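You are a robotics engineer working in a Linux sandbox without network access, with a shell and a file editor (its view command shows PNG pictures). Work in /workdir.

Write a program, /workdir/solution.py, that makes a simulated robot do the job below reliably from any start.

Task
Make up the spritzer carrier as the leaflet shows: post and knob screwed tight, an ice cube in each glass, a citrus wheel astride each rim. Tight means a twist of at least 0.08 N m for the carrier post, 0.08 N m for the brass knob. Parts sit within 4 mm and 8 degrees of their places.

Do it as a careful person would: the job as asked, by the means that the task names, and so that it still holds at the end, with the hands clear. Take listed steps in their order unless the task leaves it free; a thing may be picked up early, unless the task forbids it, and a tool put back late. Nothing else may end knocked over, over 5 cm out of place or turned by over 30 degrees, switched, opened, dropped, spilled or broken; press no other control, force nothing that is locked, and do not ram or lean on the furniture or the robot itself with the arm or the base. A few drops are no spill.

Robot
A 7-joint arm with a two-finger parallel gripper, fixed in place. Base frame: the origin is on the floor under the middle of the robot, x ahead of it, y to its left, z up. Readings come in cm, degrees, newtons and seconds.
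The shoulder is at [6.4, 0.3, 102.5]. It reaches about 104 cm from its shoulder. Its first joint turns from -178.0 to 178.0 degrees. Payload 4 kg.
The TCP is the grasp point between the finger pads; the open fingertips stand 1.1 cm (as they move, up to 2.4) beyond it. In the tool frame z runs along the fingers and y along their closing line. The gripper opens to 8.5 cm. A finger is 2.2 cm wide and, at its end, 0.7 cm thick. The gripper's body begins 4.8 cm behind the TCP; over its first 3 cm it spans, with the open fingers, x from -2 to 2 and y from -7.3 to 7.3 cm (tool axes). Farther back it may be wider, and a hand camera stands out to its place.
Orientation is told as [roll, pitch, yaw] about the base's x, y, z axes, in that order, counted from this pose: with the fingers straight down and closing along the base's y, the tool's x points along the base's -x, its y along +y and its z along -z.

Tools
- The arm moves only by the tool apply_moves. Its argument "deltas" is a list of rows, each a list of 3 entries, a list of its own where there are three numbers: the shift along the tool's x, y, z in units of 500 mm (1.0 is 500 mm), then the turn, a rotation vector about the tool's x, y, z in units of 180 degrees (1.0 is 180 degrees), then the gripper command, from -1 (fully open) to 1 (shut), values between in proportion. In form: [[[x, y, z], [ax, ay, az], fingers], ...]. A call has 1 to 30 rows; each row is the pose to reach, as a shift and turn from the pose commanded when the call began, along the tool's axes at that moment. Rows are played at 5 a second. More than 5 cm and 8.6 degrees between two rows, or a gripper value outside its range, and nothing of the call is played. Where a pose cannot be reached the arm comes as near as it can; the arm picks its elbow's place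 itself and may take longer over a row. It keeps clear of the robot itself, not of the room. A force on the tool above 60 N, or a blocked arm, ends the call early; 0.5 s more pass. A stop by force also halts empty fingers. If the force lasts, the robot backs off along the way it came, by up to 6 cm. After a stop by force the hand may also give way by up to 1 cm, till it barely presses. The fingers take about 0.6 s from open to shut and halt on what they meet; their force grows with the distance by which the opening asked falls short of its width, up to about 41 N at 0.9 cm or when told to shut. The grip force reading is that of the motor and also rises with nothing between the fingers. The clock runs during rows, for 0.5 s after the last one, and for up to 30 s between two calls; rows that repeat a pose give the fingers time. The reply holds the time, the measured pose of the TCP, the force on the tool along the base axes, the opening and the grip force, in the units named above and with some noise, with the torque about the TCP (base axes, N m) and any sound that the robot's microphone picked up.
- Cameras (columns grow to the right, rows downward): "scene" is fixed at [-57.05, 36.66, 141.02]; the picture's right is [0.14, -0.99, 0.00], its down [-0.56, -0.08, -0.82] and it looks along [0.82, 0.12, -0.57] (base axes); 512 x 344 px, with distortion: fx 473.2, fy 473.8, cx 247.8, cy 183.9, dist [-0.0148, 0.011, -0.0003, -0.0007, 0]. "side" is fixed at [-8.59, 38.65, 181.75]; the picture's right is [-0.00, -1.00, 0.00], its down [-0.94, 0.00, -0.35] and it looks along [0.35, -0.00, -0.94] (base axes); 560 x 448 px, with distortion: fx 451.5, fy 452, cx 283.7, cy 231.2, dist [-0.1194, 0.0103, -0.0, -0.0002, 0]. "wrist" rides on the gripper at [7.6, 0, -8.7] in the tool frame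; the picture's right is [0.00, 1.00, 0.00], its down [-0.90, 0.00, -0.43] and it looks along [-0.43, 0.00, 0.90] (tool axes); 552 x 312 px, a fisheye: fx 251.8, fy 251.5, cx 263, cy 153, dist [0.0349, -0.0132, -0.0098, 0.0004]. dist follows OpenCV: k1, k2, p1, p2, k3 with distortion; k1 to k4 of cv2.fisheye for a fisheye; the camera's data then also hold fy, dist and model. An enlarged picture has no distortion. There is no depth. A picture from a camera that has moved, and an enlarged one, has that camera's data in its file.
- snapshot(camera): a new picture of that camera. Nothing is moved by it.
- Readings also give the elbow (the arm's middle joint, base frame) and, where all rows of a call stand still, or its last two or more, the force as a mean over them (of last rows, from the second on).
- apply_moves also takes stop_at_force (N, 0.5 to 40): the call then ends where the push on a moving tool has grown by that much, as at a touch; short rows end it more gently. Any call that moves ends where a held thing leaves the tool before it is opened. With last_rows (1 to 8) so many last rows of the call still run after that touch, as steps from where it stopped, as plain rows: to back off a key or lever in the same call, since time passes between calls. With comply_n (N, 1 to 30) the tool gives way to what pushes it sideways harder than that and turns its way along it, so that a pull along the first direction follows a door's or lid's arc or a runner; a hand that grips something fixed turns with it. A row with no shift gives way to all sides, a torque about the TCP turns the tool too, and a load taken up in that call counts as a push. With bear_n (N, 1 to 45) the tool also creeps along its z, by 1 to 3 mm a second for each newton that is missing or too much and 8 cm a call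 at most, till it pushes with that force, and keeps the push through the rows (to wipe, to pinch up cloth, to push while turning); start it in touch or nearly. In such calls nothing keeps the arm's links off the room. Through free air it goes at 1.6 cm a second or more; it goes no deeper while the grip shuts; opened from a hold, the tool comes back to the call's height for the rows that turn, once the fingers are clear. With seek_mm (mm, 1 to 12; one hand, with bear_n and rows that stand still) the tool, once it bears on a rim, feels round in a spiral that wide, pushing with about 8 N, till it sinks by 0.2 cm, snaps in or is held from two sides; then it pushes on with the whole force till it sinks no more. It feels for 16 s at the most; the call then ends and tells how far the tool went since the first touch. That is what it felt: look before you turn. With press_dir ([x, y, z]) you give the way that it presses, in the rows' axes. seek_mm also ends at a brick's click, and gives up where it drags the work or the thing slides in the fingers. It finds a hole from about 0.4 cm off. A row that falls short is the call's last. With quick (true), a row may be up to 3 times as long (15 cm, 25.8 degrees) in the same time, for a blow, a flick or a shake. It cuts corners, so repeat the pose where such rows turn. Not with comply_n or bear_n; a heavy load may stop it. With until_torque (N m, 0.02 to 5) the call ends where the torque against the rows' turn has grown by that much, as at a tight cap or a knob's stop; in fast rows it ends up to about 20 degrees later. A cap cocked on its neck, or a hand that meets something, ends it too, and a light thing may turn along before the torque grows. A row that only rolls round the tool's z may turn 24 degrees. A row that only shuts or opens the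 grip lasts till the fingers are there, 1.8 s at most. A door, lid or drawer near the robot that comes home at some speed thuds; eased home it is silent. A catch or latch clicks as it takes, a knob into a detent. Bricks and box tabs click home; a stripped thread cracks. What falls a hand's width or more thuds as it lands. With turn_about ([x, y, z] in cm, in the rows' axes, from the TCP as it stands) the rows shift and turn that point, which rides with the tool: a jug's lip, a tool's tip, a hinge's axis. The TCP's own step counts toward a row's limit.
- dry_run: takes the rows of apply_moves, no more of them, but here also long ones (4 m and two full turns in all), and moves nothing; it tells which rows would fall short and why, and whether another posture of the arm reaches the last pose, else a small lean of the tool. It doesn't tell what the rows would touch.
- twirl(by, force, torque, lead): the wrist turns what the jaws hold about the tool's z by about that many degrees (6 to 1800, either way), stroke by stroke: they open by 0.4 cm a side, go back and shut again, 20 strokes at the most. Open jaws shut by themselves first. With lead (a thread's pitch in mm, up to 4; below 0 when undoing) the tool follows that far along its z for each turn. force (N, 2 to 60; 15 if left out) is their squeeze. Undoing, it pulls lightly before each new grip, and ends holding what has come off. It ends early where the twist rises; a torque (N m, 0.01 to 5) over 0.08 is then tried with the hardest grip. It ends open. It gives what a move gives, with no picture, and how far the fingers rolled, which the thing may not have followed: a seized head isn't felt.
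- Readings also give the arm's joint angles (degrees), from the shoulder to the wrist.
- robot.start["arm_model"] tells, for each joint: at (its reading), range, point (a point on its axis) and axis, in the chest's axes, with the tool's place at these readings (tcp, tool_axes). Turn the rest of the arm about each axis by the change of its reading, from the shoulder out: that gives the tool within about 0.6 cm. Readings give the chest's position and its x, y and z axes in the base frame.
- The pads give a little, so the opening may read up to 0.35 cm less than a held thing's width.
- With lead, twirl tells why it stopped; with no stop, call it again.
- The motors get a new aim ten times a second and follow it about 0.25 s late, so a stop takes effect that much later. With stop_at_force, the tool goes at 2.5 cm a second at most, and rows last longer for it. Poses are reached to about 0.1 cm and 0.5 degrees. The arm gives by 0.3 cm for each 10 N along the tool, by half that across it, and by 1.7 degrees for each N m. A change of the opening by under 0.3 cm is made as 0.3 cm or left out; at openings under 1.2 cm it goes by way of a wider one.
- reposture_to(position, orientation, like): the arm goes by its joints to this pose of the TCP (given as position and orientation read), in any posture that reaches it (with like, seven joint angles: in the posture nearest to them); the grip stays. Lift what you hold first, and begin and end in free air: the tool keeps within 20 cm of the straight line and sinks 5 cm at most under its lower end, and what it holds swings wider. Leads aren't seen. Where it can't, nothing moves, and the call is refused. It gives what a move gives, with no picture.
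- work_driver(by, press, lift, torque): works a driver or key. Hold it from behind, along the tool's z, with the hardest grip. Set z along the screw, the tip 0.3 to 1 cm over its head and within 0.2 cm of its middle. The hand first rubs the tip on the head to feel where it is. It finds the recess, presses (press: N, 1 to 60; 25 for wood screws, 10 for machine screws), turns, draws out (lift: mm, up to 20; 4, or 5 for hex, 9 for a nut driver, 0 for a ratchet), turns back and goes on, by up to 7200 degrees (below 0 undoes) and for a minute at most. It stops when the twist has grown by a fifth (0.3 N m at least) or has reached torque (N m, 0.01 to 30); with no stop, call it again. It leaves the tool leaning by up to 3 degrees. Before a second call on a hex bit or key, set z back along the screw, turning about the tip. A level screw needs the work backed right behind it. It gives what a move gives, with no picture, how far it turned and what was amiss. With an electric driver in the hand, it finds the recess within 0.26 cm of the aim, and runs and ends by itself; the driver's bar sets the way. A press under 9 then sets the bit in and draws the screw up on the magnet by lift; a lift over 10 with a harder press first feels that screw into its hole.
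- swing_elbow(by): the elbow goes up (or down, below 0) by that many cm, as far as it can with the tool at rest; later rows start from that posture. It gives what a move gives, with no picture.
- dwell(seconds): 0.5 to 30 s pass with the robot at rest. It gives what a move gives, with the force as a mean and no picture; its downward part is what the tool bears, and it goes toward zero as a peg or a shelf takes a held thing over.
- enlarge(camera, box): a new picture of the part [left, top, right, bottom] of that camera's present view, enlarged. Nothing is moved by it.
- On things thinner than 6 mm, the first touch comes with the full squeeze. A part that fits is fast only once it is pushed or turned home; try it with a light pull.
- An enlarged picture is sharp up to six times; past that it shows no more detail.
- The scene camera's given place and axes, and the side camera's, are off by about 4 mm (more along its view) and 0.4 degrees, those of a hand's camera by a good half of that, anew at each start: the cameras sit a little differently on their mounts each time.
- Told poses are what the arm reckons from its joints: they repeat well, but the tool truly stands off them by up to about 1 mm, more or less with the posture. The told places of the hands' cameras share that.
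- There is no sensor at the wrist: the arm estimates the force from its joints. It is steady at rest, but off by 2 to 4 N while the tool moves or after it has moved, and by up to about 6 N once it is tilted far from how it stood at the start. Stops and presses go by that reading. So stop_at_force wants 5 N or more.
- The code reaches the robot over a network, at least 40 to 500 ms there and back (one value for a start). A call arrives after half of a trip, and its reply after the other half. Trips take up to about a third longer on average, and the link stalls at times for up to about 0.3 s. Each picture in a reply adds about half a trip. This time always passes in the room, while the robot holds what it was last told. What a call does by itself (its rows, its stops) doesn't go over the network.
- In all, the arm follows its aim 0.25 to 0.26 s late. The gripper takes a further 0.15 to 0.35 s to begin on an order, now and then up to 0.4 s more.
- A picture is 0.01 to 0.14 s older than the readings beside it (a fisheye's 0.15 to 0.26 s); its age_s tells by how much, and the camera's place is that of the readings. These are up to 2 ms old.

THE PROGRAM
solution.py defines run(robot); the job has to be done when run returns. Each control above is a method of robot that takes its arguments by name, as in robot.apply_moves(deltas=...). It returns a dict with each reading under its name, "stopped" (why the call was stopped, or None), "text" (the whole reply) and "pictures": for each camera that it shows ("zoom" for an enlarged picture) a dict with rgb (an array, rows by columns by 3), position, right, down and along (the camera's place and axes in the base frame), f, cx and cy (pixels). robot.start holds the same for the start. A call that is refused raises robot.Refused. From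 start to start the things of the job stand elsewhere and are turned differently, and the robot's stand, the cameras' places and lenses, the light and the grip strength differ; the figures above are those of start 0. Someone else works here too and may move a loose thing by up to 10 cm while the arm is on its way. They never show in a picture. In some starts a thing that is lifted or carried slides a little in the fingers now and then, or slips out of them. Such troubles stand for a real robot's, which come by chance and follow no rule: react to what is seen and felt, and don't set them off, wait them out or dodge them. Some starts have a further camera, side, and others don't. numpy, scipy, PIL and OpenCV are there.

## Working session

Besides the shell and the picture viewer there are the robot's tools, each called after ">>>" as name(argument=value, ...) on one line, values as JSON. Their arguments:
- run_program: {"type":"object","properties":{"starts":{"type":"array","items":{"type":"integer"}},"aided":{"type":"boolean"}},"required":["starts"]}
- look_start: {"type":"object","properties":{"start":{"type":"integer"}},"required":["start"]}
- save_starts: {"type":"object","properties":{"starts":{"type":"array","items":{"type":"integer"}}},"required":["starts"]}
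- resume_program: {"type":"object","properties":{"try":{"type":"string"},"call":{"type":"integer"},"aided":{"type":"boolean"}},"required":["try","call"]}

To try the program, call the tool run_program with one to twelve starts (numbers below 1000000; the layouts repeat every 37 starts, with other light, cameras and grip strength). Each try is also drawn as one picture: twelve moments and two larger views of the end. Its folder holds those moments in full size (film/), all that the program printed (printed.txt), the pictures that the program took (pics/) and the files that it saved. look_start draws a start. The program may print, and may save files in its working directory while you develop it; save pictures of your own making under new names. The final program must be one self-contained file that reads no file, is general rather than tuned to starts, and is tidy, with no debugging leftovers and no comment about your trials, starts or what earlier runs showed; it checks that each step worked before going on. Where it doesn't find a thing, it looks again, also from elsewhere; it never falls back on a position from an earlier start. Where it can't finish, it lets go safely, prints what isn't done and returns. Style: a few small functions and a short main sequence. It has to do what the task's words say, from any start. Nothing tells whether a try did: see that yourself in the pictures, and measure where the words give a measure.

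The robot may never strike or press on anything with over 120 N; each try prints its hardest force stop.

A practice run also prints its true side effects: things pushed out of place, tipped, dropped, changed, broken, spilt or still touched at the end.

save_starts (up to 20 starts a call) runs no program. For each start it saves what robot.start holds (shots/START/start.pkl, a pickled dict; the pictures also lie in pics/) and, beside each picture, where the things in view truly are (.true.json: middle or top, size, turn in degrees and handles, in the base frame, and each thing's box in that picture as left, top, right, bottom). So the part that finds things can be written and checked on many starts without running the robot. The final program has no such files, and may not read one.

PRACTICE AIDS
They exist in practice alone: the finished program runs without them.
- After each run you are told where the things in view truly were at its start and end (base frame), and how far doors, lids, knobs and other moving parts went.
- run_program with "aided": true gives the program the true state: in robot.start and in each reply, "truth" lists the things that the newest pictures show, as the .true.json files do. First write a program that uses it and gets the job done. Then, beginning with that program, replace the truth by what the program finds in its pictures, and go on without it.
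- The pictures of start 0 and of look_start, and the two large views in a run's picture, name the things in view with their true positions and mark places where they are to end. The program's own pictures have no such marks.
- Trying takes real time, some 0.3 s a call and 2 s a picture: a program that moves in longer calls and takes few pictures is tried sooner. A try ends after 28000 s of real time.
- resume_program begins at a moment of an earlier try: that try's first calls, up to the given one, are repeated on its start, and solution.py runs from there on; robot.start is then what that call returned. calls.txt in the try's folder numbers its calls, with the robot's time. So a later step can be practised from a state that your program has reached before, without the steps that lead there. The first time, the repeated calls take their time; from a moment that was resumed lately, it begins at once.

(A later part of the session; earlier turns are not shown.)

```bash
cd /workdir; cat src/d_plan.py src/e_arm.py
```

```text
# ---------------------------------------------------------------- reach and clearance

class Kinematics:
    """The arm in its elbow-up posture."""
    LOW = np.array([-100, 0, -1, 16, -150, 18, -162])
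    HIGH = np.array([110, 120, 1, 140, 150, 113, 162])

    def __init__(self, start):
        points = np.array(start["arm_model"]["point"])
        self.shoulder = np.array(start["chest position"]) + [points[0, 0], points[0, 1], points[1, 2]]
        self.upper, self.fore = norm(points[3] - points[1]), norm(points[5] - points[3])
        self.hand = norm(start["arm_model"]["tcp"] - points[5])

    def wrist(self, pose):
        return pose[:3, 3] - self.hand * pose[:3, 2] - self.shoulder

    def joints(self, pose):
        wrist = self.wrist(pose)
        span = np.clip(norm(wrist), 15, self.upper + self.fore - 1e-3)
        q1, q2 = bearing(wrist), angle_between(wrist, UP) - corner(self.upper, span, self.fore)
        q4 = 180 - corner(self.upper, self.fore, span)
        m = (turn("z", q1) @ turn("y", q2 + q4)).T[:3, :3] @ pose[:3, :3]
        return np.array([q1, q2, 0, q4, -bearing(m[:, 2]), angle_between(m[:, 2], UP), -bearing([m[2, 0], -m[2, 1]])])

    def forearm(self, q):
        return (shift(*self.shoulder) @ turn("z", q[0]) @ turn("y", q[1]) @ shift(z=self.upper)
                @ turn("y", q[3]) @ shift(z=self.fore))

    def pose(self, q):
        return self.forearm(q) @ turn("z", -q[4]) @ turn("y", q[5]) @ turn("z", 180 - q[6]) @ shift(z=self.hand)

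    def strain(self, pose):
        """Zero for an easy posture, more near a joint's limit, infinite beyond it."""
        q = self.joints(pose)
        room = np.delete(np.minimum(q - self.LOW, self.HIGH - q), 2)
        return np.inf if room.min() < 0 else (np.maximum(1 - room / [10, 12, 8, 20, 8, 25], 0) ** 2).sum()

    def lifted(self, pose, height):
        """The pose raised, and drawn in toward the robot as far as the arm's length demands."""
        pose = raised(pose, height)
        wrist = self.wrist(pose)
        reach = np.sqrt(max((self.upper + self.fore - 1.0) ** 2 - wrist[2] ** 2, 0))
        return shift(*(min(reach - norm(wrist[:2]), 0) * heading(bearing(wrist)))) @ pose

    def column(self, pose, height):
        """The pose and those above it, a row apart; the hand leans away where a joint is at its end."""
        above = [self.lifted(pose, h) for h in np.linspace(0, height, max(int(height / 2.5 + 1.9), 1))[1:]]
        low, high = np.minimum(self.LOW, self.joints(pose)), np.maximum(self.HIGH, self.joints(pose))
        return [pose] + [self.pose(np.clip(self.joints(p), low, high)) for p in above]

    def between(self, start, goal):
        """Poses from start to goal along a straight line in the joints, each a row apart."""
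        a, b = self.joints(start), self.joints(goal)
        fine = [self.pose(a + (b - a) * t) for t in np.linspace(0, 1, 9)]
        steps = abs(np.array([difference(p, q) for p, q in zip(fine, fine[1:])]))
        count = int(8 * max(norm(steps[:, :3], axis=1).max() / 4, norm(steps[:, 3:], axis=1).max() / 7)) + 1
        return [self.pose(a + (b - a) * k / count) for k in range(1, count)] + [goal]


@cache
def hand_boxes(gap):
    """The hand's half at y > 0 as boxes (x, y and z ranges) in the tool frame."""
    y, z = gap / 2, finger_tip(gap)
    link = np.linspace((y + 3.1, z - 4.6), (6.1 + 0.08 * gap, -5.8 - 0.28 * gap), 4)
    return np.array([[(-1.1, 1.1), (y, y + 0.7), (z - 3.8, z)],
                     [(-0.8, 0.8), (y, y + 1.3), (z - 3.8, z - 0.7)],
                     [(-2.0, 2.0), (y, y + 2.0), (-8.3, z - 3.7)],
                     *([(-1.4, 1.4), (y, out), (low - 1.4, low)] for out, low in link),
                     [(-2.0, 2.0), (-4.0, 4.0), (-10.0, -6.0)],
                     [(-5.6, -3.3), (-1.8, 1.8), (-12.0, -8.2)],
                     [(3.5, 9.8), (-1.6, 1.6), (-12.3, -8.3)],
                     [(3.5, 7.7), (-4.6, 4.6), (-17.5, -13.5)]])


def box_distance(points, boxes):
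    beyond = abs(points[:, None] - boxes.mean(axis=2)) - np.ptp(boxes, axis=2) / 2
    return (norm(np.maximum(beyond, 0), axis=2) + np.minimum(beyond.max(axis=2), 0)).min(initial=np.inf)


def rod_distance(points, radius, low, high):
    beyond = np.c_[np.hypot(points[:, 0], points[:, 1]) - radius, np.maximum(low - points[:, 2], points[:, 2] - high)]
    return (norm(np.maximum(beyond, 0), axis=1) + np.minimum(beyond.max(axis=1), 0)).min(initial=np.inf)


def skin(parts, spacing):
    """Points spread over the surface of a shape."""
    points = []
    for part in parts:
        for triangle in part[ConvexHull(part).simplices]:
            n = int(norm(triangle - np.roll(triangle, 1, axis=0), axis=1).max() / spacing) + 1
            points.append(np.array([(i, j, n - i - j) for i in range(n + 1) for j in range(n + 1 - i)]) / n @ triangle)
    points = np.vstack(points)
    return points[np.unique(np.round(points / spacing), axis=0, return_index=True)[1]]


SKINS = {kind: skin(parts, {"leaflet": 2.0, "carrier": 1.2, "dish": 1.2}.get(kind, 0.7))
         for kind, parts in SHAPES.items()}


class Space:
    """What stands on the table, as the arm has to keep clear of it."""

    def __init__(self, kinematics, things):
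        self.arm = kinematics
        self.points = np.vstack([apply(thing.pose, SKINS[thing.kind]) for thing in things])
        self.tree = KDTree(self.points)

    def clearance(self, pose, gap, load=None):
        """The least distance of hand, forearm and load (points in the tool frame) from the things."""
        points = apply(inv(pose), self.points)
        tall = self.points[self.points[:, 2] > TABLE + 12]
        least = min(rod_distance(points, 3.75, -14, -8.3), rod_distance(points, 4.7, -self.arm.hand - 5, -14),
                    rod_distance(apply(inv(self.arm.forearm(self.arm.joints(pose))), tall), 6.5, -self.arm.fore, 5))
        points = points[norm(points - [0, 0, -4], axis=1) < 21]
        if load is not None:
            least = min(least, self.tree.query(apply(pose, load), distance_upper_bound=4)[0].min() - 0.5)
        points[:, 1] = abs(points[:, 1])
        return min(least, box_distance(points, hand_boxes(gap)))

    def cost(self, poses, gap, load=None):
        """How ill the hand fits at these poses, of which the first is the lowest; infinite where it doesn't."""
        strain = max(self.arm.strain(pose) for pose in poses)
        if strain == np.inf or lowest(poses[0], gap) < TABLE + 0.15:
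            return np.inf
        least = min(self.clearance(pose, gap, load if k > 1 else None) for k, pose in enumerate(poses))
        return np.inf if least < 0.25 else strain + 2 * max(1 / least - 0.4, 0)

    def route(self, start, goal, gap, load=None):
        """The poses that lead up and over the things, and those that lead down again. A load is carried low."""
        routes = []
        for level in (10.5, 13, 16.5) * (load is not None) + (21.5, 26, 31):
            up, down = (self.arm.column(pose, TABLE + level - lowest(pose, gap, load)) for pose in (start, goal))
            over = self.arm.between(up[-1], down[-1])
            room = min(min(self.clearance(pose, gap, load), lowest(pose, gap, load) - TABLE - 7) for pose in over)
            routes.append((room, up[1:] + over, down[-2::-1]))
            if room > 2.5:
                break
        room, over, down = max(routes, key=lambda route: route[0])
        if room < 0.8:
            raise Trouble("no clear way for the arm")
        return over, down


def lowest(pose, gap, load=None):
    corners = np.vstack([box(*ranges) for ranges in hand_boxes(gap)])
    points = [corners, corners * [1, -1, 1], rings((4.7, -14), (4.7, -36), n=12)] + ([] if load is None else [load])
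    return apply(pose, np.vstack(points))[:, 2].min()


# ---------------------------------------------------------------- grasps

class Grasp(namedtuple("Grasp", "height bite width loose lean cost final twist roll", defaults=(0, 0, True, 0, 0))):
    """A way to hold a thing: where on its axis, how far the finger tips reach past that, its width there,
    the opening that frees it, the fingers' lean against its axis, their twist about it and their own roll.
    Only a final grasp puts a thing into its place; the others set it up or bring it within reach."""

    @property
    def tool(self):
        """The tool's pose in the thing's frame."""
        axes = hand(self.twist, self.lean) @ turn("z", self.roll)
        return shift(z=self.height) @ axes @ shift(z=self.bite - finger_tip(self.width))


def leaning(height, bite, width, loose, leans, **more):
    return [Grasp(height, bite, width, loose, lean, min(abs(lean) / 12, 3), **more) for lean in leans]


def across_flat_wheel(lean):
    """The fingers span the wheel, with their lower corners just off the table and a little past the hub."""
    sin, cos = abs(np.sin(np.radians(lean))), np.cos(np.radians(lean))
    bite = (0.2 - 1.1 * cos) / sin
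    return Grasp(bite * cos - 0.8 * sin, bite, 4.76, 5.8, lean, 3, False, 90)


FROM_ABOVE = {"post": Grasp(11.0, 1.7, 2.54, 4.6), "knob": Grasp(2.2, 1.2, 3.74, 5.6)}
GRASPS = {
    "post": [Grasp(height, bite, width, width + 1.1, lean * sign, cost, final=sign < 0)
             for height, bite, width, cost, leans in ((6.5, 0.5, 1.76, 0, (50, 60, 42, 70, 80, 90)),
                                                      (10.8, 0.5, 2.54, 1, (50, 70, 90)), (4.2, 0.5, 1.76, 1, (70, 90)),
                                                      (6.5, 0.25, 1.76, 2, (90,)))
             for lean in leans for sign in (1, -1)] + [FROM_ABOVE["post"]]
            + [Grasp(height, 0.4, width, width + 0.8, lean, 5, False)
               for height, width in ((0.7, 2.96), (3.2, 1.76), (11.6, 2.54)) for lean in (90, 70, -70)],
    "knob": [FROM_ABOVE["knob"]] + leaning(2.2, 0.7, 3.74, 4.8, (10, 20, 30, 40, 55, 70, -40, -55, -70), final=False)
            + [Grasp(1.65, 0.3, 3.3, 4.2, 90, 6, False, roll=roll) for roll in (90, -90)]
            + [Grasp(0.3, 0.3, 2.36, 3.2, lean, 5, False) for lean in (90, -90)],
    "glass": leaning(6.7, 1.7, 5.8, 7.6, (0, 5, 10, 20, 30, 40))
             + leaning(5.8, 1.0, 5.8, 7.0, (55, 70, 88, -55, -70, -88), final=False),
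    "cube": leaning(2.35, 0.45, 2.8, 4.2, (0, 5, -5, 10, -10, 16)),
    "wheel": leaning(1.6, 0.6, 0.8, 2.6, (0, 5, 10, -8, 16, -16, 22))
             + leaning(1.2, 0.5, 0.8, 2.6, (55, -55), final=False)
             + [across_flat_wheel(lean) for lean in (50, -50, 62, -62, 74, -74)]
             + [Grasp(0, 0.2, 4.76, 5.8, lean, 5, False, 90, roll) for lean in (90, -90) for roll in range(0, 360, 20)],
}
# A lean brings the camera over the held glass's mouth.
LOOKING_IN = [Grasp(6.7, 1.7, 5.8, 7.6, lean, cost) for lean, cost in ((15, 0), (20, 0.5), (10, 1), (5, 4), (0, 5))]
SYMMETRY = {"carrier": 90, "post": 10, "knob": 15, "glass": 15, "cube": 90, "wheel": 180}
STAND_OFF, DETOUR_COST, GOOD_ENOUGH = 9.0, 1.0, 4.0
Plan = namedtuple("Plan", "cost grasp source target")
NO_PLAN = Plan(np.inf, None, None, None)


def cheaper(*plans):
    return min(plans, key=lambda plan: plan.cost)


def best_spin(space, kind, pose, grasp, picking=False):
    """Of the thing's turns about its axis that make no difference, the one that suits the grasp best."""
    load = apply(inv(grasp.tool), SKINS[kind])
    best = np.inf, None
    for spin in range(0, 360, SYMMETRY[kind]):
        spun = pose @ turn("z", spin)
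        tool = spun @ grasp.tool
        slant = (angle_between(tool[:3, 2], -UP) / 45) ** 2 + 3 * abs(tool[2, 1])
        if slant + space.arm.strain(tool) < best[0]:
            poses = [tool] + [space.arm.lifted(tool, h) for h in (3, 7, 12, 18)]
            cost = space.cost(poses, grasp.loose, load)
            if picking and slant + cost < best[0]:
                cost = max(cost, space.cost([tool @ shift(z=-d) for d in (2, 5, STAND_OFF)], grasp.loose))
            best = min(best, (slant + cost, spun), key=lambda item: item[0])
    return best


def free_spots(space, kind, area, rest, yaws):
    """Resting poses inside the area's outline that leave room round the thing, handiest first."""
    grid = level_grid(area.mean(axis=0), 50, 0.0, 2.0).reshape(-1, 3)
    grid = grid[outside(area, grid) < -3]
    plan_view, spots = KDTree(space.points[:, :2]), []
    for point in grid:
        outward = point - space.arm.shoulder
        for yaw in yaws:
            pose = shift(*point[:2], TABLE) @ turn("z", bearing(-outward) + yaw) @ rest
            room = plan_view.query(apply(pose, SKINS[kind][::5])[:, :2])[0].min()
            if room > 1.5:
                spots.append((min(room, 7) - abs(norm(outward[:2]) - 56) / 5 - abs(wrap(yaw)) / 120, pose))
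    chosen = []
    for _, pose in sorted(spots, key=lambda spot: -spot[0]):
        if not any(norm(pose[:3, 3] - other[:3, 3]) < 5 and near(pose, other, 5, 25) for other in chosen):
            chosen.append(pose)
            yield pose


def rank_grasps(space, kind, pose, grasps, picking=False):
    """The grasps that fit a thing at this pose, as (cost, grasp, its pose for that grasp), cheapest first."""
    ranked = [(cost + grasp.cost, grasp, spun) for grasp in grasps
              for cost, spun in [best_spin(space, kind, pose, grasp, picking)] if cost < np.inf]
    return sorted(ranked, key=lambda item: item[0])


def plan_leg(space, kind, picks, target):
    """The cheapest of the ranked picks that also puts the thing down at the target."""
    best = NO_PLAN
    for cost, grasp, source in picks:
        if cost < best.cost:
            more, spun = best_spin(space, kind, target, grasp)
            best = cheaper(best, Plan(cost + more, grasp, source, spun))
    return best


def plan_move(space, kind, source, target, area):
    """The next leg of a thing's way to the target: straight there, or to a spot where it is taken anew."""
    picks = rank_grasps(space, kind, source, GRASPS[kind], picking=True)
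    best = plan_leg(space, kind, [pick for pick in picks if pick[1].final], target)
    if not picks or best.cost < (np.inf if kind in ("cube", "wheel") else GOOD_ENOUGH):
        return best
    places = rank_grasps(space, kind, target, [grasp for grasp in GRASPS[kind] if grasp.final])[:5]
    yaws = (0, 35, -35, 70, -70) if kind in ("post", "wheel") else (0,)
    for spot in islice(free_spots(space, kind, area, ON_TABLE[kind][0].rest, yaws), 40 if places else 0):
        rest = DETOUR_COST + min(cost + best_spin(space, kind, spot, grasp, True)[0] for cost, grasp, _ in places)
        if rest + picks[0][0] < best.cost:
            first = plan_leg(space, kind, picks[:5], spot)
            best = cheaper(best, first._replace(cost=first.cost + rest))
        if best.cost < DETOUR_COST + places[0][0] + picks[0][0] + 2:
            break
    return best


def plan_shift(space, kind, source, area, rest, suits):
    """A plan that lays a thing down, resting as it does now, at a free spot that suits."""
    picks = rank_grasps(space, kind, source, GRASPS[kind], picking=True)[:5]
    yaws = range(0, 360, 45) if rest[2, 2] < 0.9 else (0,)
    for spot in islice(free_spots(space, kind, area, rest, yaws), 24 if picks else 0):
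        plan = plan_leg(space, kind, picks, spot)
        if plan.grasp and suits(spot):
            return plan
    return NO_PLAN


def plan_handling(space, glass, grasps, motion):
    """The cheapest grasp on a standing glass that leaves room for a motion, which maps the tool's pose to a path."""
    best = NO_PLAN
    for grasp, spin in product(grasps, range(0, 360, 5)):
        spun = glass @ turn("z", spin)
        tool = spun @ grasp.tool
        if grasp.cost + space.cost([tool], grasp.loose) < best.cost:
            path = [tool, *motion(tool)]
            path += [space.arm.lifted(pose, height) for pose in (tool, path[-1]) for height in (3, 8)]
            best = cheaper(best, Plan(grasp.cost + space.cost(path, grasp.loose), grasp, spun, spun))
    return best


# ---------------------------------------------------------------- the arm

OPEN, DOWNWARD = 8.5, np.diag([-1.0, 1.0, -1.0])
WIDE_VIEW = (0.21, 0.0, 0.74, 0.8)
FELL_SHORT = "the arm fell short"


class Arm(Kinematics):
    """Moves the tool and takes pictures. The load is the skin of what it holds, in the tool frame."""

    def __init__(self, robot):
        super().__init__(robot.start)
        self.robot, self.gap, self.load = robot, OPEN, None
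        self.note(robot.start)
        self.lens = robot.start["pictures"]["wrist"]
        self.camera = inv(self.at) @ camera_pose(self.lens)

    def note(self, reply, aim=None):
        """Keep the measured pose, and the commanded one that the next rows count from."""
        self.reply, self.at = reply, shift(*reply["position"])
        self.at[:3, :3] = Rotation.from_euler("xyz", reply["orientation"], degrees=True).as_matrix() @ DOWNWARD
        reached = aim is not None and not reply.get("stopped") and near(aim, self.at, 0.3, 1.0)
        self.aim = aim @ nudge(0.3 * difference(aim, self.at)) if reached else self.at

    def play(self, poses, stride=4.5, **options):
        """Run through the poses in rows of at most the stride; returns why the motion was stopped, or None."""
        poses = [row for a, b in zip([self.aim] + poses, poses) for row in straight(a, b, stride)]
        for first in range(0, len(poses), 30):
            part = poses[first:first + 30]
            steps = [difference(self.aim, pose) for pose in part]
            fingers = float(np.clip(1 - 2 * self.gap / OPEN, -1, 1))
            rows = [[(step[:3] / 50).tolist(), (step[3:] / 180).tolist(), fingers] for step in steps]
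            self.note(self.robot.apply_moves(deltas=rows, **options), part[-1])
            if "left the tool" in (self.reply["stopped"] or ""):
                raise Trouble("the thing has slipped from the fingers")
            if self.reply["stopped"] or not near(self.at, part[-1], 2.0, 5.0):
                return self.reply["stopped"] or FELL_SHORT

    def follow(self, poses, stride=4.5):
        """Move through free air and make sure of arriving."""
        stopped = self.play(poses + poses[-1:], stride)
        if stopped or not near(self.at, poses[-1], 0.35, 1.5):
            raise Trouble(stopped or FELL_SHORT)

    def move(self, goal, stride=3.0):
        self.follow([goal], stride)

    def feel(self, goal, stride=0.5):
        """Move toward the goal till something is touched; returns how far short of it the tool stands."""
        for _ in range(3):
            before = self.at
            if not self.play([goal], stride, stop_at_force=6) or near(before, self.at, 0.3, 5):
                break
        return norm(self.at[:3, 3] - goal[:3, 3])

    def seek(self):
        """Press down and feel round for a hole."""
        self.play([self.aim] * 3, bear_n=8, seek_mm=6, press_dir=(-self.aim[2, :3]).tolist())

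    def reposture(self, goal):
        """Go to the goal by the joints, ending in the elbow-up posture."""
        if self.at[2, 3] < TABLE + 21:
            raise Trouble("the hand is too low to swing round")
        angles = Rotation.from_matrix(goal[:3, :3] @ DOWNWARD).as_euler("xyz", degrees=True)
        self.note(self.robot.reposture_to(position=goal[:3, 3].tolist(), orientation=angles.tolist(),
                                          like=self.joints(goal).tolist()), goal)

    def raise_elbow(self):
        """Undo the elbow's drift to the side, with the tool at rest."""
        if abs(self.reply["joint angles"][2]) > 40:
            self.note(self.robot.swing_elbow(by=30), self.aim)

    def cross(self, goal, space):
        """Go up and over the things till above the goal; returns the poses that lead down to it."""
        for _ in range(3):
            over, down = space.route(self.aim, goal, self.gap, self.load)
            stopped = self.play(over + over[-1:])
            if stopped not in (None, FELL_SHORT):
                break
            self.raise_elbow()
            if not stopped:
                return down
        raise Trouble(stopped)

    def travel(self, goal, space):
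        if near(self.aim, goal, 3, 8):
            self.move(goal, 1.0)
        elif down := self.cross(goal, space):
            self.follow(down)

    def twirl(self):
        """Screw the thing between the fingers on by two turns; tells whether it has become tight."""
        self.note(self.robot.twirl(by=720, force=30, torque=0.2, lead=1.25))
        self.gap = self.reply["finger_gap"]
        return "rose to the torque" in (self.reply["stopped"] or "")

    def grip(self, gap):
        self.gap = gap
        self.play([self.aim] * 5)

    def pinch(self, gap):
        """Shut the fingers on a thing, and go on shutting if they rebound from their first touch."""
        try:
            self.grip(gap)
        except Trouble:
            self.grip(gap)

    def picture(self, points=None):
        """An enlarged picture round the points, or a wide one of all that the fingers leave in view."""
        size = np.array(self.lens["rgb"].shape[1::-1])
        low, high = size * WIDE_VIEW[:2], size * WIDE_VIEW[2:]
        if points is not None:
            rays = apply(inv(self.at @ self.camera), points)
            aside = norm(rays[:, :2], axis=1, keepdims=True) + 1e-9
            pixels = self.lens["f"] * np.arctan2(aside, rays[:, 2:]) * rays[:, :2] / aside
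            middle = (pixels.min(axis=0) + pixels.max(axis=0)) / 2 + [self.lens["cx"], self.lens["cy"]]
            half = np.clip(np.ptp(pixels, axis=0).max() / 2 + 10, 40, size[1] / 2 - 6)
            middle = np.clip(middle, half, size - half)
            low, high = middle - half, middle + half
        picture = self.robot.enlarge(camera="wrist", box=[int(v) for v in (*low, *high)])["pictures"]["zoom"]
        return dict(picture, fingers=[apply(self.at, part) for part in finger_shape(self.reply["finger_gap"])])
```

```bash
cd /workdir; cat tmp/dev.py tmp/exp4.py tmp/off.py tmp/rec.py tmp/chk.py; ls runs | tail -5; cat runs/084_start203/log.txt | tail -60 | cut -c1-220
```

```text
# development wrapper: logs calls, fits and truth; appended after the program
import sys,pickle,time,traceback
np.set_printoptions(precision=2,suppress=True,linewidth=200,sign=' ')
T0=time.time(); _run=run; REC=[]; DEPTH=[0]; LAST={}
def P(*a): print(' '*DEPTH[0]+' '.join(str(x) for x in a))
def fmt(p): return '(%.2f %.2f %.2f|%.1f t%.1f)'%(*p[:3,3],bearing(p[:,0]) if abs(p[2,2])>.7 else bearing(p[:,2]),angle_between(p[:3,2],UP))
KNOWN=('time','position','orientation','wrist_force','mean force','torque','finger_gap','grasp_force','joint angles','elbow','chest position','chest axes',"joints allow a turn about the tool's z of")
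class Proxy:
    def __init__(s,r): s._r=r; s.start=r.start; s.Refused=r.Refused; s.n=0
    def __getattr__(s,name):
        f=getattr(s._r,name)
        def call(**kw):
            r=f(**kw); s.n+=1
            if name=='enlarge':
                LAST['truth']=r.get('truth'); P('#%d pic%d'%(s.n,len(REC)),kw['box'])
                z=dict(r['pictures']['zoom']); z['rgb']=cv2.imencode('.png',z['rgb'])[1]
                REC.append(dict(z,tool=JOB.arm.at,gap=JOB.arm.reply['finger_gap'],truth=r.get('truth'),where=[f.name for f in traceback.extract_stack()[:-1] if f.name not in('w','call')][-6:],
                    held=JOB.held and (JOB.held.kind,JOB.in_hand.copy(),tuple(JOB.grasp)),carrier=JOB.scene.carrier and JOB.scene.carrier.pose.copy(),mount=JOB.scene.mount,cast=JOB.scene.cast,filled=[p.filled for p in JOB.scene.places]))
            else:
                extra=[l[:110] for l in r['text'].split('\n') if l.split(':')[0] not in KNOWN and l.strip()]
                P('#%d'%s.n,name[:7],len(kw.get('deltas',[])) or '',{k:v for k,v in kw.items() if k not in('deltas','position','orientation','like')} or '','t',r.get('time'),'r%d'%(time.time()-T0),r.get('position'),'F',r.get('wrist_force'),'gap',r.get('finger_gap'),r.get('grasp_force'),'q'+','.join('%d'%q for q in r.get('joint angles',[])),extra or '')
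            return r
        return call
def logged(owner,name,before=None,after=None):
    f=getattr(owner,name) if owner else globals()[name]
    def w(*a,**k):
        if before: P(name,before(*a,**k))
        DEPTH[0]+=bool(before)
        try: r=f(*a,**k)
        except Trouble as e:
            if not getattr(e,'told',0): P('TROUBLE in',name,e); e.told=1
            raise
        finally: DEPTH[0]-=bool(before)
        if after and (t:=after(r,*a,**k)): P('->',name,t)
        return r
    setattr(owner,name,w) if owner else globals().__setitem__(name,w)
def true_of(kind,xyz):
    ts=[t for t in LAST.get('truth') or [] if kind in t['name'].split()[-1]]
    if not ts: return ''
    t=min(ts,key=lambda t:norm(np.array(t['centre'])-xyz)); return 'TRUE %s y%s t%s z%s'%(t['centre'],t['yaw'],t['tilt'],t['foot_top_z'])
_search=search
def search(*a,**k):
    LAST['quiet']=1
    try: r=_search(*a,**k)
    finally: LAST['quiet']=0
    P('search',[k for k,l in OUTLINES.items() if l is a[0].outlines],a[0].height,' '.join('%.0f,%.0f:%.2f'%(*p[:2,3],q) for p,q in r[:8])); return r
logged(None,'fit',after=lambda r,o,v,p,*a,**k: None if LAST.get('quiet') or 1 else '%s q%.2f moved %s'%(fmt(r[0]),r[1],np.r_[r[0][:3,3]-p[:3,3],difference(p,r[0])[3:]]))
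logged(Scene,'survey',lambda s:'',lambda r,s:'mount %s carrier %s '%(difference(np.eye(4),s.mount),fmt(s.carrier.pose))+' '.join((t.flavour or t.kind)+fmt(t.pose) for t in s.loose+[s.leaflet]))
logged(Scene,'find_strays',lambda s,k,p:k)
logged(Scene,'adopt',after=lambda r,s,t,v:s.area is not None and '%s %s %s %s'%(t.flavour or t.kind,t.middle,fmt(t.pose),true_of(t.kind,t.middle)))
logged(Scene,'sight',after=lambda r,s,t,*a:qs()[-5:]+'%s %s'%(t.middle,true_of(t.kind,t.middle)))
logged(Scene,'track_carrier',after=lambda r,s,*a,**k:qs()+fmt(s.carrier.pose)+true_of('carrier',s.carrier.middle))
logged(Scene,'judge',after=lambda r,s,p,v:'%s %s %s %s off %s %s'%(p.name,p.filled,p.done,qs(),difference(s.target(p),p.seen),true_of(p.kind,Thing(p.kind,s.target(p)).middle)))
OFF={}
logged(Scene,'judge',after=lambda r,s,p,v:OFF.__setitem__((p.kind,p.pocket),difference(s.target(p),p.seen)))
logged(Job,'fill',lambda s,p:'==== %s %s'%(p.name,fmt(s.scene.target(p))))
logged(Job,'close_on',lambda s,t,p:'%s %s cost %.1f %s'%(t.kind,fmt(t.pose),p.cost,tuple(p.grasp or ())))
_fit=fit
def fit(*a,**k):
    r=_fit(*a,**k); LAST['q']=(LAST.get('q',[])+['%.2f'%r[1]])[-4:]; return r
def qs():
    q=LAST.pop('q',[]); return 'q'+','.join(q)+' '
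logged(Job,'measure_held',after=lambda r,s,*a:qs()+'%s vs plan %s %s'%(Thing(s.held.kind,s.arm.at@s.in_hand).middle,difference(np.eye(4),s.in_hand@s.grasp.tool),true_of(s.held.kind,s.arm.at[:3,3])))
logged(Job,'lower',after=lambda r,s,p,sp:'%.2f'%((s.arm.at@s.in_hand)[2,3]-s.scene.target(p)[2,3]))
logged(None,'find_held_ice',after=lambda r,v,f,y:'tilt %.1f '%JOB.ice_tilt+('None' if r is None else str((r-f)[:2,3]))+' '+true_rel(f))
def true_rel(f):
    T=LAST.get('truth')
    if not T: return ''
    g,c=(min((t for t in T if t['name'].split()[-1]==k),key=lambda t:norm(np.array(t['centre'])-f[:3,3]),default=None) for k in('glass','cube'))
    return 'TRUE %s'%(np.array(c['centre'])-g['centre'])[:2] if g and c else 'TRUE ?'
logged(Arm,'seek',lambda s:'')
for n in ('put','set_aside','screw','line_up','recover','make_room','turn_ice','centre_ice','reseat'):
    if hasattr(Job,n): logged(Job,n,lambda *a,**k:'')
_init=Job.__init__
def _i(s,r):
    global JOB; JOB=s; _init(s,r)
Job.__init__=_i
def run(robot):
    out=sys.stdout; sys.stdout=open('log.txt','w',buffering=1); t=time.time(); msg=''
    try: _run(Proxy(robot))
    except Exception: traceback.print_exc(file=sys.stdout); msg=traceback.format_exc().strip().split('\n')[-1]
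    pickle.dump(REC,open('rec.pkl','wb')); print('real',time.time()-t); sys.stdout=out
    tr=[];cur=''
    for l in open('log.txt'):
        if '====' in l: cur=l.split('====')[1].split('(')[0].strip()
        if l.strip() in('turn_ice','centre_ice','reseat','seek','make_room'): tr.append(l.strip())
        if 'TROUBLE' in l: tr.append(cur+':'+l.strip()[11:60])
    print(sum(p.done for p in JOB.scene.places),'done',int(time.time()-t),'s',msg,tr,' '.join('%s %.2f/%.0f'%(k[0][0],norm(o[:2]),wrap(o[5],90)) for k,o in sorted(OFF.items()) if k[0] in('cube','wheel')))
# experiment: after each of the first cubes, leave its glass cocked in the pocket; ends after the cubes
_fill4=Job.fill; RNG=np.random.default_rng(2); N=[0]
def fill(s,place):
    sc=s.scene
    if place.kind=='wheel': sc.places=[]; return
    if place.kind in STUDS: sc.loose=sc.loose; place.done=True; sc.places=[p for p in sc.places if p is not place]; return
    _fill4(s,place)
    if place.kind=='cube' and not hasattr(place,'upset') and N[0]<3:
        place.upset=1; N[0]+=1; seat=sc.seat(place); glass=sc.target(seat)
        thing=Thing('glass',glass,LOOKS['glass']); space=s.space_round(glass)
        picks=rank_grasps(space,'glass',glass,GRASPS['glass'][:6],True)
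        for yaw in RNG.permutation(12)*30:
            plan=plan_leg(space,'glass',picks,glass@turn('z',yaw)@COCKED)
            if plan.grasp: break
        P('COCK',yaw)
        seat.filled=place.filled=False
        s.take(thing,plan); s.set_aside(plan.target); sc.loose.remove(thing); seat.filled=place.filled=True
        raise Trouble('experiment')
Job.fill=fill
_fs=Scene.missing
Scene.missing=lambda s,k:_fs(s,k) if not s.begun or k not in STUDS else 0
import sys; sys.path.insert(0,'/workdir/tmp')
import rec
exec(open('/workdir/final.py').read())
np.set_printoptions(precision=2,suppress=True,linewidth=200,sign=' ')
def mk(r,screens=()):
    r=dict(r,fingers=[apply(r['tool'],p) for p in finger_shape(r['gap'])])
    return View(r,r['cast'] if r['cast'] is not None else colour_cast([r]),r['mount'] if r['mount'] is not None else np.eye(4),r['fingers']+list(screens))
def true(r,kind,xyz):
    ts=[t for t in r['truth'] or [] if kind in t['name'].split()[-1]]
    return min(ts,key=lambda t:norm(np.array(t['centre'])-xyz)) if ts else None
def draw(r,v,outs,pose,col=(0,255,0),im=None):
    im=r['rgb'].copy() if im is None else im
    for o in outs:
        p,_=v.silhouette(o.parts,pose)
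        if len(p):
            for u in v.project(apply(pose,p)): cv2.circle(im,(int(round(u[0]*4)),int(round(u[1]*4))),5,col,-1,cv2.LINE_AA,2)
    return im
def fmt(p): return '(%.2f %.2f %.2f|%.1f t%.1f)'%(*p[:3,3],bearing(p[:,0]) if abs(p[2,2])>.7 else bearing(p[:,2]),angle_between(p[:3,2],UP))
import pickle,sys,cv2,numpy as np
sys.path.insert(0,'/workdir')
def load(run):
    R=pickle.load(open('/workdir/runs/%s/rec.pkl'%run,'rb'))
    for r in R: r['rgb']=cv2.imdecode(r['rgb'],1)
    return R
def sheet(ims,out,nc=3,size=420):
    t=[]
    for im in ims:
        s=size/max(im.shape[:2]); im=cv2.resize(im,None,fx=s,fy=s,interpolation=cv2.INTER_AREA); c=np.zeros((size,size,3),np.uint8); c[:im.shape[0],:im.shape[1]]=im; t.append(c)
    while len(t)%nc: t.append(np.zeros_like(t[0]))
    cv2.imwrite(out,np.vstack([np.hstack(t[i:i+nc]) for i in range(0,len(t),nc)])[...,::-1])
if __name__=='__main__':
    R=load(sys.argv[1])
    if len(sys.argv)==2:
        print(' '.join('%d:%s'%(i,r['where'][-3]+('/'+r['held'][0] if r['held'] else '')) for i,r in enumerate(R) if 'tour' not in r['where']))
    else:
        ii=[int(a) for a in sys.argv[2].split(',')]
        sheet([R[i]['rgb'] for i in ii],'/workdir/tmp/a.png',int(sys.argv[3]) if len(sys.argv)>3 else 3,int(sys.argv[4]) if len(sys.argv)>4 else 420)
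# chk.py: paste "truly, at the end" text on stdin; prints worst offsets against the leaflet's places
import sys,re,numpy as np
for line in sys.stdin:
    T=[(n.strip(),np.array([float(x) for x in p.split(',')]),float(a)) for n,p,a in re.findall(r'([a-z ]+) middle \[([^\]]+)\], turned (\S+) deg',line)]
    if not T: continue
    c,ya=[(p,a) for n,p,a in T if n.endswith('spritzer carrier')][0]
    r=np.radians(ya); M=np.array([[np.cos(r),np.sin(r)],[-np.sin(r),np.cos(r)]]); out=[]
    for n,p,a in T:
        l=M@(p-c)[:2]; s=np.sign(l)
        if 'cube' in n: out.append('c%.2f/%.0f'%(np.linalg.norm(l-5.39*s),(a-ya+45)%90-45))
        if 'wheel' in n: out.append('%s%d%d %.2f/%.0f z%.1f'%(n[:2],*(s>0),np.linalg.norm(l-(5.39+2.73/2**.5)*s),(a-ya-np.degrees(np.arctan2(s[1],s[0]))+90)%180-90,p[2]))
    print(' '.join(out))
083_start203
083_start204
083_start205
084_start195
084_start203
  search ['glass'] 8.5 
  search [] 2.9000000000000004 38,21:0.39 39,20:0.25
  search [] 4.2809112002613094 38,22:0.33 43,21:0.19
  search ['glass'] 11.3 37,26:0.31
  search [] 5.7 35,23:0.31 39,20:0.27
  search [] 7.080911200261309 40,23:0.23 43,23:0.23
  #1008 apply_m 7  t 1461.0 r802 [28.77, 29.16, 109.98] F [-0.1, -0.7, 0.9] gap 8.51 0.2 q56,4,5,91,0,79,1 
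  #1009 repostu   t 1462.3 r803 [28.76, 29.18, 109.95] F [-0.2, -0.9, 1.0] gap 8.51 0.1 q56,4,5,91,0,79,1 
  #1010 apply_m 2  t 1463.3 r803 [28.76, 29.18, 109.96] F [-0.1, -0.7, 1.0] gap 8.51 0.1 q56,4,5,91,0,79,1 
  #1011 pic410 [278, 11, 385, 119]
  #1012 apply_m 7  t 1466.3 r804 [43.03, 15.05, 110.06] F [-1.2, -1.5, 0.5] gap 8.51 0.1 q31,10,11,85,-2,82,2 
  #1013 pic411 [144, 21, 251, 128]
  #1014 apply_m 7  t 1468.6 r806 [63.36, 23.45, 110.11] F [-0.6, -1.6, 0.9] gap 8.51 0.0 q29,28,13,62,-7,69,4 
  #1015 pic412 [159, 197, 254, 292]
  #1016 apply_m 7  t 1471.6 r807 [50.56, 43.15, 110.07] F [1.3, -2.6, 1.3] gap 8.51 0.1 q47,28,5,62,-3,69,1 
  #1017 pic413 [243, 192, 341, 290]
  #1018 apply_m 7  t 1473.9 r809 [31.04, 56.69, 110.02] F [1.1, -1.7, 0.0] gap 8.51 0.1 q66,28,0,62,0,69,0 
  #1019 pic414 [322, 216, 408, 301]
  #1020 apply_m 7  t 1476.2 r810 [8.03, 61.96, 109.99] F [0.5, -2.3, 0.9] gap 8.51 0.0 q84,28,-7,61,4,69,-3 
  #1021 pic415 [366, 232, 446, 312]
  #1022 apply_m 7  t 1478.4 r811 [11.45, 39.63, 109.94] F [-0.2, -1.0, 1.3] gap 8.51 0.1 q75,10,-8,84,1,82,-1 
  #1023 pic416 [371, 95, 461, 185]
  search ['glass'] 8.5 
  search [] 2.9000000000000004 40,22:0.34 38,28:0.22
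  search [] 4.2809112002613094 43,28:0.35 36,24:0.26
  search ['glass'] 11.3 
  search [] 5.7 43,26:0.32 37,25:0.25
  search [] 7.080911200261309 41,23:0.29 43,26:0.23
  #1024 apply_m 7  t 1481.3 r813 [28.71, 29.2, 109.93] F [-1.4, -0.2, 0.6] gap 8.51 0.0 q55,4,4,91,0,79,0 
  #1025 repostu   t 1482.7 r814 [28.71, 29.19, 110.02] F [-1.3, -0.5, 0.4] gap 8.51 0.1 q55,4,4,91,0,79,0 
  #1026 apply_m 2  t 1483.7 r814 [28.71, 29.19, 110.03] F [-1.4, -0.4, 0.4] gap 8.51 0.0 q55,4,4,91,0,79,0 
  #1027 pic417 [265, 85, 369, 189]
  #1028 apply_m 7  t 1486.7 r816 [43.04, 15.16, 110.01] F [-1.6, -0.5, 0.2] gap 8.51 0.0 q32,10,12,85,-2,82,2 
  #1029 pic418 [174, 91, 279, 195]
  #1030 apply_m 7  t 1489.2 r817 [63.38, 23.46, 110.04] F [-0.3, -2.6, 1.8] gap 8.51 0.1 q28,28,11,63,-6,69,4 
  #1031 pic419 [185, 219, 277, 312]
  #1032 apply_m 7  t 1491.4 r818 [50.41, 43.23, 109.94] F [0.6, -3.4, 0.6] gap 8.51 0.1 q47,28,5,62,-3,69,2 
  #1033 pic420 [242, 219, 334, 312]
  #1034 apply_m 7  t 1493.8 r819 [31.0, 56.74, 110.02] F [1.5, -2.8, 0.5] gap 8.51 0.1 q66,28,0,62,0,69,0 
  #1035 pic421 [295, 226, 380, 312]
  #1036 apply_m 7  t 1496.1 r820 [7.97, 61.95, 110.03] F [0.5, -1.1, 0.8] gap 8.51 0.1 q83,28,-7,61,4,69,-3 
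  #1037 pic422 [327, 232, 407, 312]
  #1038 apply_m 7  t 1498.3 r822 [11.53, 39.59, 110.05] F [-0.4, -1.5, 0.5] gap 8.51 0.2 q75,10,-8,84,1,82,-1 
  #1039 pic423 [332, 144, 418, 230]
  search ['glass'] 8.5 
  search [] 2.9000000000000004 33,16:0.39 30,12:0.24
  search [] 4.2809112002613094 27,16:0.30 30,13:0.23
  search ['glass'] 11.3 
  search [] 5.7 27,15:0.30 31,16:0.28
  search [] 7.080911200261309 30,18:0.31 33,13:0.21
-> survey mount [ 0.05 -0.03 -0.01  0.07  0.13 -0.13] carrier (28.95 28.66 74.00|43.8 t0.0) post(14.32 53.58 75.44|-45.9 t91.1) cube(45.03 7.11 74.50|59.9 t0.0) cube(39.77 10.02 74.50|56.0 t0.0) lemon(62.70 16.86 76.95|5
fill ==== glass (36.57 28.50 75.20|43.8 t0.0)
 TROUBLE in fill no glass was found
Looking again: no glass was found.
recover 
 #1040 apply_m 7  t 1501.0 r824 [11.46, 39.56, 119.02] F [-0.5, -1.1, -0.4] gap 8.51 0.0 q78,11,-4,67,1,99,0 
 #1041 apply_m 5  t 1502.6 r824 [11.46, 39.56, 119.0] F [-0.4, -1.1, -0.3] gap 8.51 0.1 q78,11,-4,67,1,99,0 
#1042 apply_m 1  t 1503.5 r824 [11.46, 39.56, 119.0] F [-0.5, -1.2, -0.3] gap 8.51 0.1 q78,11,-4,67,1,99,0 
Not done: lime wheel, cube, lemon wheel, cube, lime wheel, glass, lemon wheel.
real 825.0479521751404
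```

```bash
cd /workdir; grep -n -E "COCK|judge|TROUBLE|reseat" runs/084_start203/log.txt | cut -c1-230 | sed -n 1,80p
```

```text
59: -> judge glass True True q0.15,0.09,0.11,0.11  off [ 0.04 -0.02 -0.03  0.    0.   -0.  ] 
87: -> judge glass True True q0.04,0.10,0.10,0.08  off [-0.02 -0.03 -0.05  0.    0.    0.  ] 
114: -> judge glass True True q0.15,0.13,0.15,0.14  off [-0.05 -0.07 -0.03  0.    0.    0.  ] 
142: -> judge glass True True q0.10,0.14,0.16,0.21  off [-0.09  0.06 -0.05  0.    0.    0.  ] 
168: -> judge glass True True q0.09,0.09,0.10,0.10  off [-0.03 -0.03 -0.02  0.    0.   -0.  ] 
169: -> judge cube True True q0.89,0.69,0.89  off [ 0.02 -0.    0.    0.    0.   -1.79] 
170:COCK 60
219: -> judge glass True False q0.08,0.07,0.09,0.11  off [ -0.46  -0.65   1.79 -40.09  22.24  -8.24] 
220: -> judge cube True True q0.20,0.36,0.33  off [-0.01  0.44  0.    0.    0.   40.35] 
221: -> judge glass True True q0.11,0.13,0.19,0.19  off [-0.06 -0.06 -0.03  0.    0.   -0.  ] 
222: -> judge cube False False q  off [-0.  0.  0.  0.  0. -0.] 
223: -> judge glass True True q0.08,0.12,0.15,0.21  off [-0.08  0.05 -0.05  0.    0.   -0.  ] 
224: -> judge cube False False q  off [ 0.  0.  0.  0.  0. -0.] 
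225: -> judge glass True True q0.05,0.10,0.08,0.09  off [-0.03 -0.05 -0.06  0.    0.   -0.  ] 
226: -> judge cube False False q  off [ 0. -0.  0.  0.  0. -0.] 
229: reseat 
255: -> judge glass True True q0.08,0.10,0.12,0.10  off [-0.05  0.06 -0.03  0.    0.   -0.  ] 
256: -> judge cube True True q0.89,0.89,0.42  off [-0.13  0.82  0.    0.    0.    6.14] 
282: -> judge glass True True q0.06,0.10,0.09,0.10  off [-0.03 -0.02 -0.05  0.    0.    0.  ] 
283: -> judge cube True True q0.89,0.64,0.73  off [-0.15 -0.21  0.    0.    0.   -1.06] 
284:COCK 240
333: -> judge glass True True q0.09,0.11,0.12,0.10  off [-0.05  0.08 -0.03  0.    0.   -0.  ] 
334: -> judge cube True True q0.89,0.87,0.31  off [-0.13  0.86  0.    0.    0.    6.14] 
335: -> judge glass True True q0.13,0.11,0.15,0.17  off [-0.05 -0.09 -0.04  0.    0.   -0.  ] 
336: -> judge cube False False q  off [ 0.  0.  0.  0.  0. -0.] 
337: -> judge glass True True q0.09,0.18,0.21,0.26  off [-0.07  0.04 -0.05  0.    0.   -0.  ] 
338: -> judge cube False False q  off [ 0.  0.  0.  0.  0. -0.] 
339: -> judge glass False False q0.07,0.09,0.04,0.09  off [  0.75  -0.28   1.87 -13.52 -43.42   5.41] 
340: -> judge cube True True q0.23,0.20,0.52  off [  0.2    0.91   0.     0.     0.   -34.14] 
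548: TROUBLE in fill no glass was found
581: -> judge glass True True q0.10,0.12,0.10,0.01  off [-0.06  0.07 -0.03  0.    0.   -0.  ] 
582: -> judge cube True True q0.89,0.87,0.40  off [-0.14  0.84  0.    0.    0.    6.21] 
583: -> judge glass True True q0.11,0.16,0.15,0.20  off [-0.09 -0.08 -0.04  0.    0.   -0.  ] 
584: -> judge cube False False q  off [ 0. -0.  0.  0.  0. -0.] 
585: -> judge glass True True q0.06,0.18,0.19,0.25  off [-0.09  0.02 -0.04  0.    0.   -0.  ] 
586: -> judge cube False False q  off [ 0.  0.  0.  0.  0. -0.] 
587: -> judge glass False False q0.07,0.09,0.05,0.09  off [  0.78  -0.33   1.9  -13.85 -42.87   5.47] 
588: -> judge cube True True q0.24,0.20,0.51  off [  0.21   0.94   0.     0.     0.   -33.16] 
796: TROUBLE in fill no glass was found
829: -> judge glass True True q0.10,0.10,0.11,0.10  off [-0.06  0.09 -0.02  0.    0.   -0.  ] 
830: -> judge cube True True q0.89,0.84,0.36  off [-0.14  0.86  0.    0.    0.    6.23] 
831: -> judge glass True True q0.11,0.14,0.14,0.18  off [-0.08 -0.09 -0.03  0.    0.   -0.  ] 
832: -> judge cube False False q  off [ 0.  0.  0.  0.  0. -0.] 
833: -> judge glass True True q0.08,0.18,0.19,0.25  off [-0.07  0.05 -0.06  0.    0.   -0.  ] 
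834: -> judge cube False False q  off [ 0.  0.  0.  0.  0. -0.] 
835: -> judge glass False False q0.08,0.09,0.05,0.12  off [  0.8   -0.29   1.88 -13.4  -43.58   5.39] 
836: -> judge cube True True q0.24,0.24,0.51  off [  0.19   0.91   0.     0.     0.   -33.1 ] 
1044: TROUBLE in fill no glass was found
1077: -> judge glass True True q0.08,0.11,0.11,0.10  off [-0.06  0.07 -0.02  0.    0.   -0.  ] 
1078: -> judge cube True True q0.89,0.89,0.42  off [-0.14  0.84  0.    0.    0.    6.14] 
1079: -> judge glass True True q0.12,0.13,0.12,0.20  off [-0.06 -0.08 -0.04  0.    0.   -0.  ] 
1080: -> judge cube False False q  off [ 0.  0.  0.  0.  0. -0.] 
1081: -> judge glass True True q0.07,0.18,0.20,0.23  off [-0.09  0.04 -0.05  0.    0.   -0.  ] 
1082: -> judge cube False False q  off [ 0.  0.  0.  0.  0. -0.] 
1083: -> judge glass False False q0.07,0.10,0.05,0.10  off [-0.17  0.7   1.87 45.81 11.33  4.81] 
1084: -> judge cube True True q0.24,0.24,0.58  off [  0.47   0.76   0.     0.     0.   -35.38] 
1292: TROUBLE in fill no glass was found
1325: -> judge glass True True q0.09,0.09,0.12,0.08  off [-0.04  0.05 -0.03  0.    0.    0.  ] 
1326: -> judge cube True True q0.89,0.87,0.29  off [-0.12  0.82  0.    0.    0.    6.2 ] 
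1327: -> judge glass True True q0.11,0.13,0.16,0.18  off [-0.06 -0.06 -0.06  0.    0.    0.  ] 
1328: -> judge cube False False q  off [-0.  0.  0.  0.  0.  0.] 
1329: -> judge glass True True q0.07,0.19,0.19,0.24  off [-0.06  0.03 -0.05  0.    0.    0.  ] 
1330: -> judge cube False False q  off [ 0.  0.  0.  0.  0.  0.] 
1331: -> judge glass False False q0.08,0.08,0.04,0.07  off [-0.16 -0.27 -0.01  0.    0.    0.  ] 
1332: -> judge cube True True q0.22,0.27,0.51  off [  0.15   0.94   0.     0.     0.   -33.  ] 
1540: TROUBLE in fill no glass was found
```

```bash
cd /workdir; sed -n 283,340p runs/084_start203/log.txt | grep -E "pic|judge" | cut -c1-150; sed -n 170,228p runs/084_start203/log.txt | grep -E "pic|judge" | cut -c1-150 | tail -14
```

```text
 -> judge cube True True q0.89,0.64,0.73  off [-0.15 -0.21  0.    0.    0.   -1.06] 
 #184 pic52 [192, 54, 335, 197]
 #191 pic53 [168, 103, 360, 295]
 #200 pic54 [115, 0, 408, 249]
 #202 pic55 [115, 0, 408, 249]
 #204 pic56 [115, 0, 408, 249]
 #206 pic57 [115, 0, 408, 249]
 #208 pic58 [115, 0, 408, 249]
 #210 pic59 [115, 0, 408, 249]
 #212 pic60 [115, 0, 408, 249]
 #214 pic61 [146, 30, 377, 261]
 #216 pic62 [147, 30, 378, 261]
 #218 pic63 [146, 30, 377, 260]
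 #220 pic64 [147, 29, 378, 260]
 -> judge glass True True q0.09,0.11,0.12,0.10  off [-0.05  0.08 -0.03  0.    0.   -0.  ] 
 -> judge cube True True q0.89,0.87,0.31  off [-0.13  0.86  0.    0.    0.    6.14] 
 -> judge glass True True q0.13,0.11,0.15,0.17  off [-0.05 -0.09 -0.04  0.    0.   -0.  ] 
 -> judge cube False False q  off [ 0.  0.  0.  0.  0. -0.] 
 -> judge glass True True q0.09,0.18,0.21,0.26  off [-0.07  0.04 -0.05  0.    0.   -0.  ] 
 -> judge cube False False q  off [ 0.  0.  0.  0.  0. -0.] 
 -> judge glass False False q0.07,0.09,0.04,0.09  off [  0.75  -0.28   1.87 -13.52 -43.42   5.41] 
 -> judge cube True True q0.23,0.20,0.52  off [  0.2    0.91   0.     0.     0.   -34.14] 
 #138 pic38 [115, 0, 408, 249]
 #140 pic39 [115, 0, 408, 249]
 #142 pic40 [147, 30, 378, 261]
 #144 pic41 [147, 30, 378, 260]
 #146 pic42 [147, 29, 378, 260]
 #148 pic43 [147, 30, 378, 261]
 -> judge glass True False q0.08,0.07,0.09,0.11  off [ -0.46  -0.65   1.79 -40.09  22.24  -8.24] 
 -> judge cube True True q0.20,0.36,0.33  off [-0.01  0.44  0.    0.    0.   40.35] 
 -> judge glass True True q0.11,0.13,0.19,0.19  off [-0.06 -0.06 -0.03  0.    0.   -0.  ] 
 -> judge cube False False q  off [-0.  0.  0.  0.  0. -0.] 
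 -> judge glass True True q0.08,0.12,0.15,0.21  off [-0.08  0.05 -0.05  0.    0.   -0.  ] 
 -> judge cube False False q  off [ 0.  0.  0.  0.  0. -0.] 
 -> judge glass True True q0.05,0.10,0.08,0.09  off [-0.03 -0.05 -0.06  0.    0.   -0.  ] 
 -> judge cube False False q  off [ 0. -0.  0.  0.  0. -0.] 
```

```bash
cd /workdir; python3 tmp/rec.py 084_start203 61,62,63,64,40,41 3 450
```

```text
(no output)
```

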